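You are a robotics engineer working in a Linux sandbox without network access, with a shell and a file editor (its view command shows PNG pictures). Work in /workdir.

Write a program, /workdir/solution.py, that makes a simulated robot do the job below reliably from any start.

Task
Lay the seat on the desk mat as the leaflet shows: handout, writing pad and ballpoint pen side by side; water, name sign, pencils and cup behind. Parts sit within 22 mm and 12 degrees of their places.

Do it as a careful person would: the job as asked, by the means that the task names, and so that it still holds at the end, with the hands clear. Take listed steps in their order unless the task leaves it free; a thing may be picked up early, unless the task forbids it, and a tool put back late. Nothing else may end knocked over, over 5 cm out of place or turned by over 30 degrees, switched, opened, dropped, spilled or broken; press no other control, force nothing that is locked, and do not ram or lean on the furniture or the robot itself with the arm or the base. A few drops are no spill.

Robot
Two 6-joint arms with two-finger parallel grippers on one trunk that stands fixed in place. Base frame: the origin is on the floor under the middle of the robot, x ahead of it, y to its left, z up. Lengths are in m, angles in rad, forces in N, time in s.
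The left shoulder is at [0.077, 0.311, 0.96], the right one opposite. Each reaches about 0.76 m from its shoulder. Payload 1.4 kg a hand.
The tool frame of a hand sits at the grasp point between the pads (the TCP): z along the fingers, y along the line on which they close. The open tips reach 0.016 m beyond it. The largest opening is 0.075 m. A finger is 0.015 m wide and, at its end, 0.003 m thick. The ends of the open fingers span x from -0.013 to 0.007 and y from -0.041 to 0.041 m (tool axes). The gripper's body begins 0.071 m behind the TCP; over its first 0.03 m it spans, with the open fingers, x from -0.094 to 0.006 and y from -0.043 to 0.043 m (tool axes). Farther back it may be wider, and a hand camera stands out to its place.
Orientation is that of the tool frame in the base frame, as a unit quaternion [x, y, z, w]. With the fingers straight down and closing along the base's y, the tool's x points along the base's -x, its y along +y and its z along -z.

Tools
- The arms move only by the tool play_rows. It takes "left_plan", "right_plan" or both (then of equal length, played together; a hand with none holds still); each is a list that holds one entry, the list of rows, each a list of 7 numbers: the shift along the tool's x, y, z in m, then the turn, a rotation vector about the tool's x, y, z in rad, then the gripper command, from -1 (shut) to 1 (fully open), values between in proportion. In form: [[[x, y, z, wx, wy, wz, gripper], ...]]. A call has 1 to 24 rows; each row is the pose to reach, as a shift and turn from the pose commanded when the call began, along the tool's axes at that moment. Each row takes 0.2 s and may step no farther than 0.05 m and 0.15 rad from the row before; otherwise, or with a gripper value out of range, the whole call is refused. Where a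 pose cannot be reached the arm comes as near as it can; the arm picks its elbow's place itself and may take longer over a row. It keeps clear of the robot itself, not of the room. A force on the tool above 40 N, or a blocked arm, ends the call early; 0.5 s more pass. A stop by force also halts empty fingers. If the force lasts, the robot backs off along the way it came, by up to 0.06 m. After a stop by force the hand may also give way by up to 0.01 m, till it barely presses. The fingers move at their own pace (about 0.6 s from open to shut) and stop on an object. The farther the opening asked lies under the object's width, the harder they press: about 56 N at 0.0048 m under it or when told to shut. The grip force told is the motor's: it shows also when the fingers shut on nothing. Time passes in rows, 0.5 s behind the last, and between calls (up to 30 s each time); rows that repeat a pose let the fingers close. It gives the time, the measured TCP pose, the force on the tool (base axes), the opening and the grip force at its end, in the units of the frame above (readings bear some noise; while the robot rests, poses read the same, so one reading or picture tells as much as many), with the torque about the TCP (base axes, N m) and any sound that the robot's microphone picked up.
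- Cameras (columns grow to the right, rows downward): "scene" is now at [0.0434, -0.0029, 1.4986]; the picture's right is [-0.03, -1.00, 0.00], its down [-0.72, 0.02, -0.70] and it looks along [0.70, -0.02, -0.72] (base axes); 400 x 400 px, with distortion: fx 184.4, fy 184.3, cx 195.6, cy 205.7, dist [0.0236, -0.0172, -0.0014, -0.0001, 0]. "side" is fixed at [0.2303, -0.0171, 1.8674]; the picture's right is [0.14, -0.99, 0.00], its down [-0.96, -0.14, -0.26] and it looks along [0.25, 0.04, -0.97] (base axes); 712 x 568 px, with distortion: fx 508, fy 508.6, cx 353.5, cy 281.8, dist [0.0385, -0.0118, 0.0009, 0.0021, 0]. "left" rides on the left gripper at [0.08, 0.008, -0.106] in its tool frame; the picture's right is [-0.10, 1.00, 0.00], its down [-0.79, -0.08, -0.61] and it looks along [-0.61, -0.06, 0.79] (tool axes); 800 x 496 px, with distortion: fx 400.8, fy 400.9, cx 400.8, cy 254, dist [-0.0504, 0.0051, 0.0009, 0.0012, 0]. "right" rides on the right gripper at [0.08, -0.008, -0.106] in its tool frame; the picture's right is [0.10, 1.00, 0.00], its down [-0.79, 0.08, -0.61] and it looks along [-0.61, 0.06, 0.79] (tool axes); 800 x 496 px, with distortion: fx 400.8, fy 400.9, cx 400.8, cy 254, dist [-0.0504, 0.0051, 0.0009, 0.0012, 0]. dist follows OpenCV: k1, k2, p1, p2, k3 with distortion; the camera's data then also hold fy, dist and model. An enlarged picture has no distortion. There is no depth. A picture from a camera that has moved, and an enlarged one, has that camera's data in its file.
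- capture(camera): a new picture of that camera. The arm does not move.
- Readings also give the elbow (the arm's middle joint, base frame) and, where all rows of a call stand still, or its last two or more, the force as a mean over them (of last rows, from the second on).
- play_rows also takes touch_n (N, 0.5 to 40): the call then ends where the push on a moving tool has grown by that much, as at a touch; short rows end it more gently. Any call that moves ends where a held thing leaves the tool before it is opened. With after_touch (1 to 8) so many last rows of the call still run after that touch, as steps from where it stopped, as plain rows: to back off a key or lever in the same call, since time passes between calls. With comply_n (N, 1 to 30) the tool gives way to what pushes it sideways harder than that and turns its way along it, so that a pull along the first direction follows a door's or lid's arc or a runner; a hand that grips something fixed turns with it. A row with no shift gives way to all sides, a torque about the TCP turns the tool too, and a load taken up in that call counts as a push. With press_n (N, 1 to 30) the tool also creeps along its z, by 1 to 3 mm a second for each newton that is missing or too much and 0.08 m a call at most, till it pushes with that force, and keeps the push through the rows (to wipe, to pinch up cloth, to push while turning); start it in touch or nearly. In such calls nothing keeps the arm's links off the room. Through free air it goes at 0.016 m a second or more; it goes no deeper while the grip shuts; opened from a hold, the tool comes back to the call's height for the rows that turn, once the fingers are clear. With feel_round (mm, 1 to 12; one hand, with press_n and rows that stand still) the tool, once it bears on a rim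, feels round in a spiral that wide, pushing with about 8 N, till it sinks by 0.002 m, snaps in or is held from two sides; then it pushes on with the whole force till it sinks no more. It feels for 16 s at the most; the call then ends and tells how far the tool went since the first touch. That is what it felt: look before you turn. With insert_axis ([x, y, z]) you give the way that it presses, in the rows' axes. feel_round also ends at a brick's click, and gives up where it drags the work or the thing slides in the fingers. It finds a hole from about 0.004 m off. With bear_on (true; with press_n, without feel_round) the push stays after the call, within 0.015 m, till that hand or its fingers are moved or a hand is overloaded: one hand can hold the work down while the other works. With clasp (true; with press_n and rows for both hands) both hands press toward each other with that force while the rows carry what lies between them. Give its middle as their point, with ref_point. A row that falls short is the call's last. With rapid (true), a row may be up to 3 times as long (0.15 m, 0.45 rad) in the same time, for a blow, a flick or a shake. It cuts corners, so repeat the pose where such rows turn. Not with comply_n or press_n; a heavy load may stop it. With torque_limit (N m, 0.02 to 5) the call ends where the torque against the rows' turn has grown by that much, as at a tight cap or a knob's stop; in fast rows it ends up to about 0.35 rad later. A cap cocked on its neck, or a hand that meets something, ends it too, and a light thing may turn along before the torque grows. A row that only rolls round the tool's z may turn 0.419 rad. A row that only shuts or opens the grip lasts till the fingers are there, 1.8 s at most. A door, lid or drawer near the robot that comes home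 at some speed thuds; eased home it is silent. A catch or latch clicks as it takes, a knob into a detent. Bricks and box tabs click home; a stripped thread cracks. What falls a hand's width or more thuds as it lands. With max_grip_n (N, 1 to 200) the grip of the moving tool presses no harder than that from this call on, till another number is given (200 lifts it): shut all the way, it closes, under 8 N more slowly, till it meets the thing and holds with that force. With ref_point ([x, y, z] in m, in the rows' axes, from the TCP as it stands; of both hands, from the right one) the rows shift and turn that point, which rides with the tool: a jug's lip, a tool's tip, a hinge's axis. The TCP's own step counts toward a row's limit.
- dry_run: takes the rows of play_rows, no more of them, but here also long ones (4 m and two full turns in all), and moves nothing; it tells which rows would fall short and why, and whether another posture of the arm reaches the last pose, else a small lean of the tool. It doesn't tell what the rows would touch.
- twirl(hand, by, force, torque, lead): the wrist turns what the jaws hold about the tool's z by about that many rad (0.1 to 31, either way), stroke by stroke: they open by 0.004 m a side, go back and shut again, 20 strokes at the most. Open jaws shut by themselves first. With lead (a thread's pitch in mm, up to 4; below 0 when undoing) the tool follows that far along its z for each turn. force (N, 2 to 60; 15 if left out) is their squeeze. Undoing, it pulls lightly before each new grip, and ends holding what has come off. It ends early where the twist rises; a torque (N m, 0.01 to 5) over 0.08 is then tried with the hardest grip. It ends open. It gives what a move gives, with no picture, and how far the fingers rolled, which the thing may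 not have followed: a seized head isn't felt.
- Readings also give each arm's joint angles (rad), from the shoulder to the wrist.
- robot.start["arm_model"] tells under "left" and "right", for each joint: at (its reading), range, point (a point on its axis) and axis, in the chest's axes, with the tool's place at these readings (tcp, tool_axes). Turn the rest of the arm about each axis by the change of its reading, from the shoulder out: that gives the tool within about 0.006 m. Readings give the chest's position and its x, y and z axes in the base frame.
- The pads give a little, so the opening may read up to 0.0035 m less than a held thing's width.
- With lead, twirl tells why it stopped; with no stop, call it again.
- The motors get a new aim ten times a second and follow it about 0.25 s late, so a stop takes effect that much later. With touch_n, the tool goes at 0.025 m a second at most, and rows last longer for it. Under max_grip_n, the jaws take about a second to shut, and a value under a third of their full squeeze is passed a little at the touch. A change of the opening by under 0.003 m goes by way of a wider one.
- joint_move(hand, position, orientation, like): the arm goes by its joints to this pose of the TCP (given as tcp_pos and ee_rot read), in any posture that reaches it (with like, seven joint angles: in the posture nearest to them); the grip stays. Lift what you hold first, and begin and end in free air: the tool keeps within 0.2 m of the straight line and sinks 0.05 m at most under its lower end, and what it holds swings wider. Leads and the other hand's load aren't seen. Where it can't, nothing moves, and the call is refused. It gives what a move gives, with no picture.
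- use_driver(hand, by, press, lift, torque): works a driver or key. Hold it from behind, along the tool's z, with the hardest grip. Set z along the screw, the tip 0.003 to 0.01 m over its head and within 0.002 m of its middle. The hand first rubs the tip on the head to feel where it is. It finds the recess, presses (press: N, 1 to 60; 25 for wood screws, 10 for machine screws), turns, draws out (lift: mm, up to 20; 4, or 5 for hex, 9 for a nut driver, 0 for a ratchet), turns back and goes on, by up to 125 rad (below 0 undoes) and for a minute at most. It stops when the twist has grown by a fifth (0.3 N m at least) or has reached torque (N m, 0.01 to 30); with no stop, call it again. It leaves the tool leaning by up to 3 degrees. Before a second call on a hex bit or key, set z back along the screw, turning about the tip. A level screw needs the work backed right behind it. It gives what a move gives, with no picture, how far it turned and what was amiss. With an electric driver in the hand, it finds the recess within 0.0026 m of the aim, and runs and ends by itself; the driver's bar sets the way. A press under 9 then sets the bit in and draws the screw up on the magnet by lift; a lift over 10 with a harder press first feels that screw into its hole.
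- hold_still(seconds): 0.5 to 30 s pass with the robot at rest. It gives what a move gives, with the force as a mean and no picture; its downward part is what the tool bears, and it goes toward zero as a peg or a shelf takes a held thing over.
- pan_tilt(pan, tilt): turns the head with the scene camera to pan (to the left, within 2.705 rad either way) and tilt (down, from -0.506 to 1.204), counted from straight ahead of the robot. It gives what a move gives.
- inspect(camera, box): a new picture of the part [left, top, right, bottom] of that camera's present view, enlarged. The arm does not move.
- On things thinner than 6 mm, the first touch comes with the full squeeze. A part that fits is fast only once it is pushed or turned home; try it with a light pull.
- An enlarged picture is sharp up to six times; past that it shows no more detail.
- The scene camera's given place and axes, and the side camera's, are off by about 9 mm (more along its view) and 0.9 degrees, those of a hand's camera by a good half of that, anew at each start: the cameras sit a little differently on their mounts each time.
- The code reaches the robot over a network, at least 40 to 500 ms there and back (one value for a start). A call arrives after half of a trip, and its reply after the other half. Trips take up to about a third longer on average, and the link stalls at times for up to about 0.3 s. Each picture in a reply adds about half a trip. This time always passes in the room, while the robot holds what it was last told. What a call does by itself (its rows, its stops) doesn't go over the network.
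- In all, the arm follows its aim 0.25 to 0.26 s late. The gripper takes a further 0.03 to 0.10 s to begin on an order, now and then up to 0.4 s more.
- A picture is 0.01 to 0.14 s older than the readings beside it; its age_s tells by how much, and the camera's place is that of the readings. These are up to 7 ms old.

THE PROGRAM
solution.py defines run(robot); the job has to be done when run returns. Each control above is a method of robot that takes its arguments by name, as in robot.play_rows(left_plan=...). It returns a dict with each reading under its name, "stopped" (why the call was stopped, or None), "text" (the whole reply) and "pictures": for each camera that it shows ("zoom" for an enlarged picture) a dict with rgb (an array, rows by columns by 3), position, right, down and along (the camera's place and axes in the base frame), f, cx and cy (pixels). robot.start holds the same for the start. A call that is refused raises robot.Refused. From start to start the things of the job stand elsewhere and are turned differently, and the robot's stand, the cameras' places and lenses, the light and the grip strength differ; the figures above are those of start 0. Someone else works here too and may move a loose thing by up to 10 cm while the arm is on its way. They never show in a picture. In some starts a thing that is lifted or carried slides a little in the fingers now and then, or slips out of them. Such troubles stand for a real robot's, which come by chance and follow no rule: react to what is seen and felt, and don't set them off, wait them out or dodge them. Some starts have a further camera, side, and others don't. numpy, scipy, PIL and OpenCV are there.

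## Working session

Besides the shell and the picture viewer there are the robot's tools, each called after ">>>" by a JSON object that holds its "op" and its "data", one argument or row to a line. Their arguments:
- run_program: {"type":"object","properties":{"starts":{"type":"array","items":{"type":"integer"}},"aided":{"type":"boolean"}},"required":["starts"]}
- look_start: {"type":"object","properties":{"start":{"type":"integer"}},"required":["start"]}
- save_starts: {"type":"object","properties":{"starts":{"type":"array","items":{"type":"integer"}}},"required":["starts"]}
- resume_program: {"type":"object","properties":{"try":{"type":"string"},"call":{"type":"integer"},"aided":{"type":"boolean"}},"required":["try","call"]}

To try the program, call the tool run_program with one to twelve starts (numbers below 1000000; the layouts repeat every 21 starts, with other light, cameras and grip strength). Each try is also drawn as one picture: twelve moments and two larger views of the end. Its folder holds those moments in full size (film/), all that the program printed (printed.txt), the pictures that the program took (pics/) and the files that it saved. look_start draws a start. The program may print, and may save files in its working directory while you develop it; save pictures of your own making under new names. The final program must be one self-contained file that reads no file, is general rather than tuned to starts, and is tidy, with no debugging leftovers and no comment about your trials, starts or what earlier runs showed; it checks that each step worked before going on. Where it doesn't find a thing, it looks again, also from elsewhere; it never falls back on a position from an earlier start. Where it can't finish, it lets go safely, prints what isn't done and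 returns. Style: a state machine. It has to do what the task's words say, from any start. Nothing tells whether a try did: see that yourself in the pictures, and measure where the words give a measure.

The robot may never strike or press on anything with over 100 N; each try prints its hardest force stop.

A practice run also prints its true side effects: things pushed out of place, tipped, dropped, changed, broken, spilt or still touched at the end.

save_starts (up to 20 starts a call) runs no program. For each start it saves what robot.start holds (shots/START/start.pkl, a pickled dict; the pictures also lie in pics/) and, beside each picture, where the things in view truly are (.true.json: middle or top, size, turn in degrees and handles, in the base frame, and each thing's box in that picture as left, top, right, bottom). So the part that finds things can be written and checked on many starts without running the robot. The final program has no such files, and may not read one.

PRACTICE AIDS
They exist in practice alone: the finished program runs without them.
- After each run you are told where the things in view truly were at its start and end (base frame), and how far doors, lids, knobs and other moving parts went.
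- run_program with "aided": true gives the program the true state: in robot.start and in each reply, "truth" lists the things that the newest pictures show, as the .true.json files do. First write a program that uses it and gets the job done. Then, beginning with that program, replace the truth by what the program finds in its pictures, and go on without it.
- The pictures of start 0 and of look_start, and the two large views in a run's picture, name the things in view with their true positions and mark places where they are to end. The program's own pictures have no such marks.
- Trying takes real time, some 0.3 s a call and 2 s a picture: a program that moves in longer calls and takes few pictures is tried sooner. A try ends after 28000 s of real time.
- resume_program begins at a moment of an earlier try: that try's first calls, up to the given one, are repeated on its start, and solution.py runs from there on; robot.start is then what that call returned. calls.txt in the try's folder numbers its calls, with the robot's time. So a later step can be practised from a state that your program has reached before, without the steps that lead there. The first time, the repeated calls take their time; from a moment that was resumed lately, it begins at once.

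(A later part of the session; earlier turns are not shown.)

```bash
cd /workdir && ls -la . src dev runs && wc -l src/*.py && cat src/10_base.py src/20_shapes.py
```

```text
.:
total 48
drwxr-xr-x  8 agent agent 4096 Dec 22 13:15 .
drwxr-xr-x 22 root  root  4096 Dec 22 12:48 ..
drwxr-xr-x  2 agent agent 4096 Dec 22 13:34 dev
drwxr-xr-x  2 agent agent 4096 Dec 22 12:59 pics
drwxr-xr-x 13 agent agent 4096 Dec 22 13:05 runs
drwxr-xr-x 22 agent agent 4096 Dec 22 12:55 shots
-rw-r--r--  1 agent agent 5685 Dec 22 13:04 solution.py
drwxr-xr-x  2 agent agent 4096 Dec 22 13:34 src
drwxr-xr-x  3 agent agent 4096 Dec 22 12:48 start0
-rw-r--r--  1 agent agent  444 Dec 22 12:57 survey.py

dev:
total 153916
drwxr-xr-x 2 agent agent     4096 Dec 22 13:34 .
drwxr-xr-x 8 agent agent     4096 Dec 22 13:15 ..
-rw-r--r-- 1 agent agent     3415 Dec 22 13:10 c1.py
-rw-r--r-- 1 agent agent     1678 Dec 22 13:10 c2.py
-rw-r--r-- 1 agent agent   142551 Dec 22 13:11 cal.pkl
-rw-r--r-- 1 agent agent     1141 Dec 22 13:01 e1.py
-rw-r--r-- 1 agent agent     2128 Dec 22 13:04 e2.py
-rw-r--r-- 1 agent agent 52412867 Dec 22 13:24 hv1010.pkl
-rw-r--r-- 1 agent agent 52412867 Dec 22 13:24 hv112.pkl
-rw-r--r-- 1 agent agent 52412867 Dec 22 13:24 hv4.pkl
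-rw-r--r-- 1 agent agent     3551 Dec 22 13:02 k0.py
-rw-r--r-- 1 agent agent     1505 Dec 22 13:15 lib.py
-rw-r--r-- 1 agent agent     2539 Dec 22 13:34 p1.py
-rw-r--r-- 1 agent agent    22627 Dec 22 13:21 pr.pkl
-rw-r--r-- 1 agent agent    33841 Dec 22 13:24 sg1010.pkl
-rw-r--r-- 1 agent agent    34410 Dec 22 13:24 sg112.pkl
-rw-r--r-- 1 agent agent    34413 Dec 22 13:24 sg4.pkl
-rw-r--r-- 1 agent agent     1308 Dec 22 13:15 t1.py
-rw-r--r-- 1 agent agent     1629 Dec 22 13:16 t2.py
-rw-r--r-- 1 agent agent     1428 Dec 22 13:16 t3.py
-rw-r--r-- 1 agent agent      606 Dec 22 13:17 t4.py
-rw-r--r-- 1 agent agent     2003 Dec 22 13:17 t5.py
-rw-r--r-- 1 agent agent      927 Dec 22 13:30 t6.py
-rw-r--r-- 1 agent agent     1978 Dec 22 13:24 t7.py
-rw-r--r-- 1 agent agent     1241 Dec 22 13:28 t8.py
-rw-r--r-- 1 agent agent     1027 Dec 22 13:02 v1.py
-rw-r--r-- 1 agent agent      714 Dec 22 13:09 v2.py
-rw-r--r-- 1 agent agent     1492 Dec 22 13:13 v3.py

runs:
total 52
drwxr-xr-x 13 agent agent 4096 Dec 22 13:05 .
drwxr-xr-x  8 agent agent 4096 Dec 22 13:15 ..
drwxr-xr-x  3 agent agent 4096 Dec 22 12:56 002_start1
drwxr-xr-x  4 agent agent 4096 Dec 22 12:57 003_start0
drwxr-xr-x  4 agent agent 4096 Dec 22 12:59 004_start0
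drwxr-xr-x  4 agent agent 4096 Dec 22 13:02 005_start0
drwxr-xr-x  4 agent agent 4096 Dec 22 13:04 006_start1009
drwxr-xr-x  4 agent agent 4096 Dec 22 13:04 006_start112
drwxr-xr-x  4 agent agent 4096 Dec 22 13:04 006_start16
drwxr-xr-x  4 agent agent 4096 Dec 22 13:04 006_start4
drwxr-xr-x  4 agent agent 4096 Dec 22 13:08 007_start1010
drwxr-xr-x  4 agent agent 4096 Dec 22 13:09 007_start112
drwxr-xr-x  4 agent agent 4096 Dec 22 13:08 007_start4

src:
total 96
drwxr-xr-x 2 agent agent  4096 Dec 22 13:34 .
drwxr-xr-x 8 agent agent  4096 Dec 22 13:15 ..
-rw-r--r-- 1 agent agent  5098 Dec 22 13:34 10_base.py
-rw-r--r-- 1 agent agent  6432 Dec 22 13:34 20_shapes.py
-rw-r--r-- 1 agent agent 16186 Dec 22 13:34 30_vision.py
-rw-r--r-- 1 agent agent  9318 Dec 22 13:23 40_arm.py
-rw-r--r-- 1 agent agent  6248 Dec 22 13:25 50_eyes.py
-rw-r--r-- 1 agent agent 14284 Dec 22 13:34 60_things.py
-rw-r--r-- 1 agent agent 18800 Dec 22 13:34 70_planner.py
  152 src/10_base.py
  100 src/20_shapes.py
  301 src/30_vision.py
  180 src/40_arm.py
  122 src/50_eyes.py
  260 src/60_things.py
  344 src/70_planner.py
 1459 total
"""Lay a conference seat on the desk mat, in the order of the leaflet.

The world frame is the mat's: origin on the table under its middle, x away from
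the robot, y to the left, z up. Lengths are in metres unless they are scaled by MM.
"""
import copy
import itertools
from dataclasses import dataclass, replace
from enum import Enum, auto

import cv2
import numpy as np
from scipy.ndimage import maximum_filter1d, uniform_filter1d
from scipy.optimize import least_squares
from scipy.sparse.csgraph import dijkstra
from scipy.spatial import ConvexHull
from scipy.spatial.transform import Rotation

MM = 0.001
DEG = np.pi / 180
UP = np.array([0.0, 0.0, 1.0])


# ---------------------------------------------------------------- rigid geometry

def pose(position=(0, 0, 0), rotation=np.eye(3)):
    position, rotation = np.asarray(position, float), np.asarray(rotation, float)
    T = np.zeros(np.broadcast_shapes(position.shape[:-1], rotation.shape[:-2]) + (4, 4))
    T[..., :3, :3], T[..., :3, 3], T[..., 3, 3] = rotation, position, 1
    return T


def turn(axis, angle):
    """Rotation(s) about the axis 'x', 'y' or 'z', as poses."""
    k = "xyz".index(axis)
    i, j = (k + 1) % 3, (k + 2) % 3
    T = np.zeros(np.shape(angle) + (4, 4))
    T[..., k, k] = T[..., 3, 3] = 1
    T[..., i, i] = T[..., j, j] = np.cos(angle)
    T[..., j, i] = np.sin(angle)
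    T[..., i, j] = -T[..., j, i]
    return T


def inv(T):
    R = np.swapaxes(T[..., :3, :3], -1, -2)
    return pose(-(R @ T[..., :3, 3:])[..., 0], R)


def from_twist(twist):
    twist = np.array(twist, float)
    return pose(twist[..., :3], Rotation.from_rotvec(twist[..., 3:]).as_matrix())


def to_twist(T):
    return np.concatenate([T[..., :3, 3], Rotation.from_matrix(T[..., :3, :3]).as_rotvec()], -1)


def carry(T, points):
    """Points (n, 3) or one point, moved by the pose(s) T."""
    points = np.asarray(points, float)
    if points.ndim == 1:
        return T[..., :3, :3] @ points + T[..., :3, 3]
    return points @ np.swapaxes(T[..., :3, :3], -1, -2) + T[..., None, :3, 3]


def norm(v):
    return np.sqrt(np.sum(np.square(v), axis=-1))


def unit(v):
    return v / np.maximum(norm(v), 1e-12)[..., None]


def raised(T, height):
    return pose(np.multiply.outer(height, UP)) @ T


def yaw_of(T, axis=0):
    return np.arctan2(T[..., 1, axis], T[..., 0, axis])


def apart(A, B):
    """Distance and angle between poses."""
    twist = to_twist(inv(A) @ B)
    return norm(twist[..., :3]), norm(twist[..., 3:])


def between(A, B, fractions):
    return A @ from_twist(np.multiply.outer(fractions, to_twist(inv(A) @ B)))


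def grid(*axes):
    return np.stack(np.meshgrid(*axes, indexing="ij"), -1).reshape(-1, len(axes))


class Solid:
    """A convex body, given by its corners."""

    def __init__(self, corners, colour=None, planes=None):
        self.corners, self.colour = np.asarray(corners, float), colour
        if planes is None:
            planes = np.unique(ConvexHull(self.corners).equations.round(6), axis=0)
        self.planes = planes
        self.low, self.high = self.corners.min(0), self.corners.max(0)

    def at(self, T, grown=0.0):
        return Solid(carry(T, self.corners), self.colour, self.planes @ inv(T) - [0, 0, 0, grown])

    def distance(self, points):
        return (points @ self.planes[:, :3].T + self.planes[:, 3]).max(-1)

    def hides(self, points, eye):
        """Whether the body lies between each point and the eye."""
        here = points @ self.planes[:, :3].T + self.planes[:, 3] + 0.15 * MM
        there = self.planes[:, :3] @ eye + self.planes[:, 3]
        with np.errstate(divide="ignore", invalid="ignore"):
            cross = here / (here - there)
        enter = np.where(here > there, cross, 0).max(1, initial=0)
        leave = np.where(here < there, cross, 1).min(1, initial=1)
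        return enter < leave


def box(x, y, z, colour=None):
    return Solid(grid(x, y, z) * MM, colour)


def ring(radius, z, sides=32):
    angles = np.arange(sides) * 2 * np.pi / sides
    radius = radius * 2 / (1 + np.cos(np.pi / sides))
    return np.stack([radius * np.cos(angles), radius * np.sin(angles), np.full(sides, z)], 1) * MM


def turned(profile, colour=None, sides=32):
    """The convex body of revolution about z through the (radius, z) pairs."""
    return Solid(np.vstack([ring(r, z, sides) for r, z in profile]), colour)


def clearance(centres, radii, solids, limit=0.03):
    """Least distance, up to the limit, from each set of balls (..., n, 3) to the solids."""
    flat = centres.reshape(-1, 3)
    radii = np.broadcast_to(radii, centres.shape[:-1]).ravel()
    gap = np.full(len(flat), limit)
    low, high = flat.T - radii - limit, flat.T + radii + limit
    for solid in solids:
        near = np.flatnonzero((low[2] < solid.high[2]) & (low[1] < solid.high[1]) & (high[1] > solid.low[1]))
        near = near[(low[0, near] < solid.high[0]) & (high[0, near] > solid.low[0])]
        if len(near):
            gap[near] = np.minimum(gap[near], solid.distance(flat[near]) - radii[near])
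    return gap.reshape(centres.shape[:-1]).min(-1)


# ---------------------------------------------------------------- what the things look like

# Ranges of brightness, red over green and blue over green: logarithms, relative to the table.
COLOURS = {
    "any": [(-9, 9), (-9, 9), (-9, 9)],
    "mat": [(-2.4, -0.35), (-0.35, 0.03), (0.0, 0.4)],
    "walnut": [(-2.1, -0.45), (0.09, 0.28), (-0.16, 0.02)],
    "oak": [(-1.9, -0.05), (0.13, 0.29), (-0.36, -0.13)],
    "red": [(-1.6, -0.1), (0.42, 1.3), (-0.32, 0.08)],
    "wine": [(-1.6, -0.1), (0.2, 1.0), (-0.15, 0.12)],
    "blue": [(-1.7, -0.1), (-0.9, -0.28), (0.25, 0.52)],
    "water": [(-0.5, 0.3), (-0.15, -0.06), (0.06, 0.14)],
    "white": [(-0.6, 0.9), (-0.04, 0.06), (-0.02, 0.1)],
    "black": [(-2.6, -0.7), (-0.04, 0.08), (-0.07, 0.08)],
}
COLOUR_NAMES = list(COLOURS)
COLOUR_RANGES = np.array(list(COLOURS.values()), np.float32)


class Shape:
    """A thing's look (coloured convex skins, round holes) and its bulk (solids).

    Edge points carry the normals of their two faces, so that any view can tell
    which of them are outline and which are visible creases. The key colour is the one to search for.
    """

    def __init__(self, skins, solids=None, holes=(), spacing=4 * MM, creases=True, contrast=0.15, key=None):
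        self.skins, self.solids, self.contrast = skins, solids or skins, contrast
        self.key = COLOUR_NAMES.index(key or skins[0].colour)
        self.corners = corners = np.vstack([skin.corners for skin in skins])
        self.middle = (corners.min(0) + corners.max(0)) / 2
        self.radius = norm(corners - self.middle).max()
        edges, spots = [], []
        for skin in skins:
            hull = ConvexHull(skin.corners)
            colour = COLOUR_NAMES.index(skin.colour or "any")
            edges += [(*edge, colour) for edge in self._edge_points(hull, spacing, creases)]
            spots += [(spot, normal, colour) for spot, normal in self._face_points(hull, 1.5 * spacing)
                      if all(other.distance(spot + 0.1 * MM * normal) > 0 for other in skins)]
        for x, radius, z in holes:
            for point in ring(radius, z, 16):
                edges.append((point + [x * MM, 0, 0], unit(np.cross(UP, point)), UP, UP, True, 0))
        self.edge, self.tangent, self.face_a, self.face_b, self.sharp, self.edge_colour = map(np.array, zip(*edges))
        self.spot, self.spot_normal, self.spot_colour = map(np.array, zip(*spots))
        points = np.vstack([corners, self.edge, self.spot])
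        self.cloud = points[np.unique(points // (20 * MM), axis=0, return_index=True)[1]]

    @staticmethod
    def _edge_points(hull, spacing, creases):
        rng = np.random.default_rng(0)
        for face, neighbours in enumerate(hull.neighbors):
            for corner, other in enumerate(neighbours):
                a, b = hull.equations[[face, other], :3]
                if other > face and a @ b < 0.9999:
                    start, end = hull.points[np.delete(hull.simplices[face], corner)]
                    count = int(norm(end - start) / spacing + rng.random())
                    for t in (np.arange(count) + 0.5) / max(count, 1):
                        yield start + t * (end - start), unit(end - start), a, b, creases and a @ b < 0.6

    @staticmethod
    def _face_points(hull, spacing):
        corners = hull.points[hull.simplices]
        areas = np.cumsum(norm(np.cross(corners[:, 1] - corners[:, 0], corners[:, 2] - corners[:, 0])) / 2)
        faces = np.searchsorted(areas, np.arange(0, areas[-1], spacing ** 2))
        for face, weights in zip(faces, np.random.default_rng(0).dirichlet([1, 1, 1], len(faces))):
            yield weights @ corners[face], hull.equations[face, :3]


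MAT = Shape([box((-165, 165), (-210, 210), (0, 3), "mat")], spacing=6 * MM, creases=False, contrast=0.6)
BOARD = Shape([box((-165, 165), (-60, 60), (0, 5), "oak")], spacing=6 * MM, creases=False)
BOARD.solids = BOARD.skins + [box((x - 5, x + 5), (27, 55), (5, 17)) for x in (35, 125)]
SORTER_SLOTS = {"handout": 80, "pad": 35, "plate": -10}
SORTER_HOLES = [(-92, -70), (-56, -70)]
SORTER = Shape([box((-110, 110), (-100, 100), (0, 8), "oak"), box((-106, -42), (-82, -58), (8, 43), "oak")],
               spacing=5 * MM)
SORTER.solids = SORTER.skins + [box((-75, 75), (y - 11, y + 11), (8, 43)) for y in SORTER_SLOTS.values()]
HANDOUT = Shape([box((-105, 105), (-74, 74), (0, 4), "white")], spacing=6 * MM, creases=False)
PAD = Shape([box((-105, 105), (-74, 74), (0, 5.8), "white"), box((88, 105), (-74, 74), (5.8, 6), "wine")],
            [box((-105, 105), (-74, 74), (0, 6))], spacing=6 * MM, creases=False, key="wine")
PEN = Shape([turned([(3, 0), (3, 7)], "any", 16), turned([(5.3, 7), (5.3, 90)], "white", 16),
             turned([(5.8, 90), (5.8, 123)], "black", 16), turned([(4.6, 123), (0.8, 141)], "any", 16)],
            [turned([(5.5, 0), (5.5, 125), (1, 141)], sides=8)], spacing=3 * MM, creases=False, key="black")
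FOOT = Shape([box((-60, 60), y, (0, 22), "walnut") for y in ((-18, -2.5), (2.5, 18))],
             [box((-60, 60), (-18, 18), (0, 22))])
PLATE = Shape([box((-80, 80), (-1.5, 1.5), (0, 80), "red")], creases=False)
BOTTLE = Shape([turned([(22, 0), (25, 4), (25, 46)], "water"), turned([(25.4, 46), (25.4, 59)], "blue"),
                turned([(25.4, 59), (25.4, 70)], "white"), turned([(25.4, 70), (25.4, 82)], "blue"),
                turned([(25, 82), (25, 92), (20, 107), (12.5, 117)], "water"),
                turned([(15.2, 120), (15.2, 133.5)], "white")],
               [turned([(25.4, 0), (25.4, 94), (14, 117)], sides=16), turned([(15.2, 117), (15.2, 134)], sides=12)],
               key="blue")
BLOCK = Shape([box((-28, 28), (-15, 15), (0, 34), "walnut")], holes=[(-14, 5.3, 34), (14, 5.3, 34)], spacing=3 * MM)
PENCIL = Shape([turned([(3.6, 0), (3.6, 130)], "red", 16), turned([(3.6, 130), (0.4, 146)], "any", 16)],
               [turned([(3.6, 0), (3.6, 130), (0.4, 146)], sides=8)], spacing=3 * MM, creases=False)
HOLDER = Shape([turned([(28, 0), (33.2, 35.5), (32.2, 37.5)], "blue"),
                Solid([(x * MM, y * MM, z * MM) for y in (-3, 3) for x, z in
                       ((30, 8), (33, 33), (50, 33), (56, 29), (59, 21), (56, 13), (49, 8))], "blue")],
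               creases=False)
CUP = Shape([turned([(24, 0), (29.3, 40)], "white"), turned([(29.3, 40), (32.4, 64)], "red"),
             turned([(32.4, 64), (34.4, 75.5)], "white")], [turned([(24, 0), (34.4, 76)])], key="red")
```

```bash
cd /workdir && cat src/30_vision.py
```

```text
# ---------------------------------------------------------------- fitting shapes to pictures

TABLE_GREY = 150.0
BLACK_LEVEL = 12.0


def colour_match(pixels, colours):
    """How well (0 to 1) pixels of a View lie within the ranges of these colour numbers."""
    red, green, blue = np.moveaxis(pixels, -1, 0)
    ranges = COLOUR_RANGES[colours]
    miss = 0
    for k, (value, soft) in enumerate((((red + green + blue) / 3, 0.25), (red - green, 0.06), (blue - green, 0.06))):
        miss = np.maximum(miss, np.maximum(ranges[..., k, 0] - value, value - ranges[..., k, 1]) / soft)
    return np.nan_to_num(np.clip(1 - miss, 0, 1))


class View:
    """A picture with its camera's pose in the world; pixels are logarithms of the colour over the table's."""

    def __init__(self, picture, camera, table_colour=TABLE_GREY, blockers=()):
        balanced = picture["rgb"] * np.float32(TABLE_GREY / table_colour)
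        self.image = np.log((balanced + BLACK_LEVEL) / (TABLE_GREY + BLACK_LEVEL)).astype(np.float32)
        self.camera, self.blockers = camera, list(blockers)
        self.focal = np.array([picture["f"], picture.get("fy", picture["f"])])
        self.centre = np.array([picture["cx"], picture["cy"]]) - 0.5
        self.dist = np.array(picture.get("dist", np.zeros(5)), float)
        self.size = np.array(self.image.shape[1::-1])

    @property
    def eye(self):
        return self.camera[:3, 3]

    def project(self, points):
        local = (points - self.eye) @ self.camera[:3, :3]
        depth = np.maximum(local[..., 2], 1e-3)
        x, y = local[..., 0] / depth, local[..., 1] / depth
        if self.dist.any():
            k1, k2, p1, p2, k3 = self.dist
            x, y = np.clip(x, -4, 4), np.clip(y, -4, 4)
            r = np.minimum(x * x + y * y, 2.5)
            scale = 1 + r * (k1 + r * (k2 + r * k3))
            x, y = (x * scale + 2 * p1 * x * y + p2 * (r + 2 * x * x),
                    y * scale + 2 * p2 * x * y + p1 * (r + 2 * y * y))
        return np.stack([x, y], -1) * self.focal + self.centre

    def sample(self, pixels):
        """Colours at pixels (..., 2); NaN outside the picture."""
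        flat = pixels.reshape(-1, 2).astype(np.float32)
        rows = np.pad(flat, ((0, 1024 - len(flat) % 1024), (0, 0))).reshape(-1, 1024, 2)
        values = cv2.remap(self.image, rows, None, cv2.INTER_LINEAR, borderValue=(np.nan,) * 3)
        return values.reshape(-1, 3)[:len(flat)].reshape(pixels.shape[:-1] + (3,))

    def without(self, solids):
        """The view with these solids painted out."""
        covered = np.zeros(self.image.shape[:2], np.uint8)
        for solid in solids:
            corners = np.clip(self.project(solid.corners), -5000, 5000).astype(np.int32)
            cv2.fillConvexPoly(covered, cv2.convexHull(corners), 1)
        view = copy.copy(self)
        view.image = np.where(covered[..., None], np.float32(np.nan), self.image)
        return view

    def sees(self, points, solids=()):
        pixels = self.project(points)
        seen = np.all((pixels > 3) & (pixels < self.size - 4), axis=1)
        for solid in itertools.chain(self.blockers, solids):
            seen[seen] = ~solid.hides(points[seen], self.eye)
        return seen


class Outline:
    """The edge points of a shape that a view shows, and the picture's edges across them."""

    def __init__(self, shape, T, view, others):
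        to_eye = carry(inv(T), view.eye) - shape.edge
        front_a, front_b = (np.sum(to_eye * face, 1) > 0 for face in (shape.face_a, shape.face_b))
        chosen = np.flatnonzero((front_a != front_b) | (front_a & shape.sharp))
        for skin in shape.skins:
            chosen = chosen[~skin.hides(shape.edge[chosen], carry(inv(T), view.eye))]
        self.possible = len(chosen)
        chosen = chosen[view.sees(carry(T, shape.edge[chosen]), others)]
        self.view, self.local, self.contrast = view, shape.edge[chosen], shape.contrast
        self.rim = (front_a != front_b)[chosen]
        self.colour = np.where(self.rim, shape.edge_colour[chosen], 0)
        self.points = carry(T, self.local)
        self.pixels = view.project(self.points)
        self.scale = view.focal[0] / np.maximum((self.points - view.eye) @ view.camera[:3, 2], 0.02)
        self.along = unit(view.project(carry(T, self.local + 1e-4 * shape.tangent[chosen])) - self.pixels)
        outward = view.project(carry(T, self.local + 1e-4 * (shape.face_a + shape.face_b)[chosen])) - self.pixels
        normal = self.along[:, ::-1] * [1, -1]
        self.normal = normal * np.where(np.sum(normal * outward, 1) < 0, -1, 1)[:, None]

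    def strength(self, reach):
        """Edge strength at the offsets -reach..reach (pixels), less where the colour inside is wrong."""
        steps = np.arange(-reach - 3, reach + 4)
        lines = self.pixels[:, None] + self.normal[:, None] * steps[:, None]
        profile = sum(self.view.sample(lines + side * self.along[:, None]) for side in (-1.5, 0, 1.5)) / 3
        change = np.nan_to_num(norm(profile[:, 4:-2] - profile[:, 2:-4]))
        match = colour_match(profile, self.colour[:, None])
        inside = np.maximum(match[:, :-6], match[:, 1:-5])
        lasting = np.nan_to_num(norm(profile[:, 6:] - profile[:, :-6]))
        return np.minimum(change, 0.2 * change + lasting), 0.3 + inside * (0.7 - 0.3 * match[:, 6:])

    def slopes(self, frame):
        """Pixels that each point moves across its edge for a twist of the shape in this frame."""
        moved = carry(frame @ from_twist(1e-5 * np.eye(6)) @ inv(frame), self.points)
        return np.sum((self.view.project(moved) - self.pixels) * self.normal, -1).T / 1e-5

    def nearest_edges(self, width):
        """Offset (pixels) and contrast of the likeliest edge near each point."""
        width = np.maximum(width * self.scale, 1.5)
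        reach = int(min(2 * width.max(), 30)) + 1
        change, fitting = self.strength(reach)
        before, peak, after = change[:, :-2], change[:, 1:-1], change[:, 2:]
        steps = np.arange(1 - reach, reach)
        merit = ((peak >= before) & (peak > after)) * peak / (peak + 2 * self.contrast) * fitting[:, 1:-1]
        best = np.argmax(merit * np.exp(-0.5 * (steps / width[:, None]) ** 2), 1)
        at = np.arange(len(best)), best
        fine = 0.5 * (before[at] - after[at]) / np.minimum(before[at] - 2 * peak[at] + after[at], -1e-6)
        return steps[best] + np.clip(fine, -0.5, 0.5), np.where(merit[at] > 0, peak[at] * fitting[:, 1:-1][at], 0)


@dataclass
class Fit:
    pose: np.ndarray
    edges: float = 0.0      # share of the visible outline that lies on an edge of the picture
    colour: float = 0.0     # share of the visible surface that has the right colour
    seen: float = 0.0       # share of the edges that nothing hides
    information: np.ndarray = None

    @property
    def quality(self):
        return self.edges * np.sqrt(self.colour) * min(1.0, self.seen / 0.25)


def best_twist(outlines, frame, search):
    """The twist, on a grid within +-search, that lays the outlines on the most edges."""
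    counts = np.where(search > 0, {1: 81, 2: 41, 3: 21}.get(np.count_nonzero(search), 11), 1)
    twists = grid(*[np.linspace(-half, half, count) for half, count in zip(search, counts)])
    score = 0
    for outline in outlines:
        slopes = outline.slopes(frame)
        travel = np.abs(slopes) * search
        reach = int(min(travel.sum(1).max(), 150)) + 2
        change, fitting = outline.strength(reach)
        merit = change ** 2 / (change ** 2 + outline.contrast ** 2) * fitting * np.where(outline.rim, 1, 0.5)[:, None]
        blur = 2 * int(np.median(travel.max(1)) / counts.max() + 0.5) + 1
        merit = uniform_filter1d(maximum_filter1d(merit, blur, axis=1), blur + 2, axis=1)
        merit[:, [0, -1]] = 0
        some = np.arange(0, len(merit), len(merit) // 300 + 1)
        offsets = np.clip(np.rint(twists @ slopes[some].T).astype(int) + reach, 0, 2 * reach)
        score = score + merit[some, offsets].mean(1)
    return twists[np.argmax(score - 0.01 * norm(twists / np.maximum(search, 1e-9)) ** 2)]


def surface_match(shape, T, views, others):
    """How well the visible surface has its colours; each colour counts alike unless little of it shows."""
    shown, matched = np.zeros((2, len(COLOURS)))
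    for view in views:
        facing = np.sum(unit(carry(inv(T), view.eye) - shape.spot) * shape.spot_normal, 1) - 0.2
        chosen = np.flatnonzero((facing > 0) & (shape.spot_colour > 0))
        chosen = chosen[view.sees(carry(T, shape.spot[chosen]), [skin.at(T) for skin in shape.skins] + others)]
        colours = shape.spot_colour[chosen]
        match = colour_match(view.sample(view.project(carry(T, shape.spot[chosen]))), colours)
        np.add.at(shown, colours, facing[chosen])
        np.add.at(matched, colours, facing[chosen] * match)
    return float((np.sum(matched / (shown + 5)) + 0.05) / (np.sum(shown / (shown + 5)) + 0.1))


def fit_shape(shape, T, views, others, frame, search, sigma):
    """Fit a shape near pose T to the views' edges.

    search and sigma are twists in the given frame: how far to look, and how far the pose may give afterwards.
    """
    search, sigma = np.asarray(search, float), np.asarray(sigma, float)
    given = np.zeros(6)
    for width in ([None] if search.any() else []) + [2 * MM, 1.2 * MM, 0.7 * MM, 0.5 * MM]:
        outlines = [Outline(shape, T, view, others) for view in views]
        seen = max(len(outline.points) / max(outline.possible, 1) for outline in outlines)
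        outlines = [outline for outline in outlines if outline.rim.sum() >= 8]
        if not outlines:
            return Fit(T)
        if width is None:
            step = best_twist(outlines, frame, search)
        else:
            slopes = np.vstack([outline.slopes(frame) for outline in outlines])
            offset, contrast = np.hstack([outline.nearest_edges(width) for outline in outlines])
            scale = np.hstack([outline.scale for outline in outlines])
            step = np.zeros(6)
            for _ in range(5):
                miss = (offset - slopes @ step) / np.maximum(0.6 * width * scale, 0.6)
                weight = contrast ** 2 / (contrast ** 2 + 0.6 * shape.contrast ** 2) / (1 + miss ** 2) ** 2
                information = slopes.T * weight @ slopes
                step = np.linalg.solve(information + np.diag(sigma ** -2.0),
                                       slopes.T @ (weight * offset) - given / sigma ** 2)
            given += step
        T = frame @ from_twist(step) @ inv(frame) @ T
        frame = frame @ from_twist(step)
    on_edge = (np.abs(offset - slopes @ step) < np.maximum(0.8 * MM * scale, 1.2)) * np.clip(2 * contrast / shape.contrast, 0, 1)
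    edges = on_edge[np.hstack([outline.rim for outline in outlines])].mean()
    return Fit(T, float(edges), surface_match(shape, T, views, others), seen, information)


def likely_poses(shape, attitude, yaws, view, lookalikes, area, count=6):
    """The poses on the table, in this attitude, at which the picture has the shape's colours and other ones round it."""
    key = carry(attitude, shape.spot[shape.spot_colour == shape.key].mean(0))
    view = view.without(lookalikes)
    step = 12 * MM if shape.radius > 0.1 else 4 * MM
    seeds = grid(*[np.arange(low, high, step) for low, high in zip(*area[:, :2])], [key[2]])
    if len(seeds) * len(yaws) > 50000:
        seeds = seeds[colour_match(view.sample(view.project(seeds)), shape.key) > 0.7]
    seeds = seeds[view.sees(seeds)]
    if not len(seeds):
        return []
    seeds = seeds[::len(seeds) * len(yaws) // 50000 + 1]
    groups = [np.flatnonzero(shape.spot_colour == colour) for colour in set(shape.spot_colour) - {0}]
    groups = [group[::len(group) // 50 + 1] for group in groups]
    corners = carry(attitude, shape.corners)
    outward = unit(ring(1, 0, 24))
    sides = ConvexHull(corners[:, :2] - key[:2]).equations
    reach = ((7 * MM - sides[:, 2]) / np.maximum(outward[:, :2] @ sides[:, :2].T, 1e-9)).min(1)
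    probes = [(carry(attitude, shape.spot[group]) - key, shape.spot_normal[group] @ attitude[:3, :3].T,
               shape.spot_colour[group], 1 / len(groups)) for group in groups]
    probes.append((outward * reach[:, None] - key[2] * UP, unit(outward * corners[:, 2].max() + 0.012 * UP),
                   shape.key, -0.4))
    scores, to_eye = np.zeros((len(yaws), len(seeds))), unit(view.eye - seeds)
    for score, R in zip(scores, turn("z", yaws)):
        for points, normals, colours, weight in probes:
            facing = to_eye @ carry(R, normals).T > 0.2
            match = colour_match(view.sample(view.project(seeds[:, None] + carry(R, points))), colours)
            score += weight * np.sum(match * facing, 1) / np.maximum(facing.sum(1), 1)
    poses = []
    while len(poses) < count and scores.max() > 0.25:
        yaw, seed = np.unravel_index(scores.argmax(), scores.shape)
        poses.append(pose(seeds[seed]) @ turn("z", yaws[yaw]) @ pose(-key) @ attitude)
        scores[np.ix_(np.cos(yaws - yaws[yaw]) > 0.9, norm(seeds - seeds[seed]) < 0.014 + 0.1 * shape.radius)] = 0
    return poses


def mat_border(offset):
    """Points all round the mat, this far outside its edge."""
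    half = MAT.skins[0].high
    t = np.linspace(-0.95, 0.95, 24)
    sides = [np.c_[np.full(24, s * (half[0] + offset)), t * half[1]] for s in (-1, 1)]
    sides += [np.c_[t * half[0], np.full(24, s * (half[1] + offset))] for s in (-1, 1)]
    return np.c_[np.vstack(sides), np.full(96, half[2])]


def likeliest_mat(view, poses, offset):
    """The one of the poses at which the picture is dark inside the mat's edge and light outside."""
    inside, outside = (view.sample(view.project(carry(poses, mat_border(side * offset)))).mean(-1) for side in (-1, 1))
    return poses[np.argmax(np.nan_to_num(np.clip(outside - inside, -0.2, 0.6)).sum(1))]


def locate_camera(view, others, slack):
    """Correct the view's camera pose, which may be turned by up to slack, on the mat's edges."""
    plain = copy.copy(view)     # without the mat's thin light seam, which would pass for its edge
    opened = cv2.morphologyEx(np.nan_to_num(view.image, nan=9), cv2.MORPH_OPEN, np.ones((5, 5), np.uint8))
    plain.image = opened + 0 * view.image
    guess = np.eye(4)
    if slack > 2 * DEG:
        angles = np.arange(-slack, slack, 1.1 * DEG)
        twists = grid([0], [0], [0], angles, angles, angles)
        guess = likeliest_mat(view, view.camera @ from_twist(twists) @ inv(view.camera), 14 * MM)
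    for search in ([0, 0, 0.012, 0.02, 0.02, 0.02], np.zeros(6)):
        fit = fit_shape(MAT, guess, [plain], others, view.camera, search, [0.008] * 3 + [0.02] * 3)
        guess = fit.pose
    view.camera = inv(fit.pose) @ view.camera
    return fit


def table_colour(picture, camera):
    """The table's red, green and blue round the mat."""
    view = View(picture, camera)
    samples = view.sample(view.project(mat_border(15 * MM)))
    samples = samples[np.isfinite(samples[:, 0])]
    samples = samples[samples.mean(1) >= np.percentile(samples.mean(1), 30)]
    return np.exp(np.median(samples, 0)) * (TABLE_GREY + BLACK_LEVEL) - BLACK_LEVEL


def stated_camera(picture):
    axes = np.stack([picture["right"], picture["down"], picture["along"]], 1)
    return pose(picture["position"], Rotation.from_matrix(axes).as_matrix())


def stitch(tiles):
    """One picture from enlarged pictures of the same camera."""
    focal = tiles[0]["f"]
    boxes = np.array([(np.array([0, 0, *tile["rgb"].shape[1::-1]]) - [tile["cx"], tile["cy"]] * 2) * focal / tile["f"]
                      for tile in tiles])
    corner = boxes[:, :2].min(0)
    width, height = np.ceil(boxes[:, 2:].max(0) - corner).astype(int)
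    whole = np.full((height, width, 3), np.nan, np.float32)
    for tile, place in zip(tiles, boxes):
        scale = focal / tile["f"]
        warp = np.c_[scale * np.eye(2), place[:2] - corner + (scale - 1) / 2]
        part = cv2.warpAffine(tile["rgb"].astype(np.float32), warp, (width, height), borderValue=(np.nan,) * 3)
        np.copyto(whole, part, where=np.isfinite(part))
    return {"rgb": whole, "f": focal, "cx": -corner[0], "cy": -corner[1]}
```

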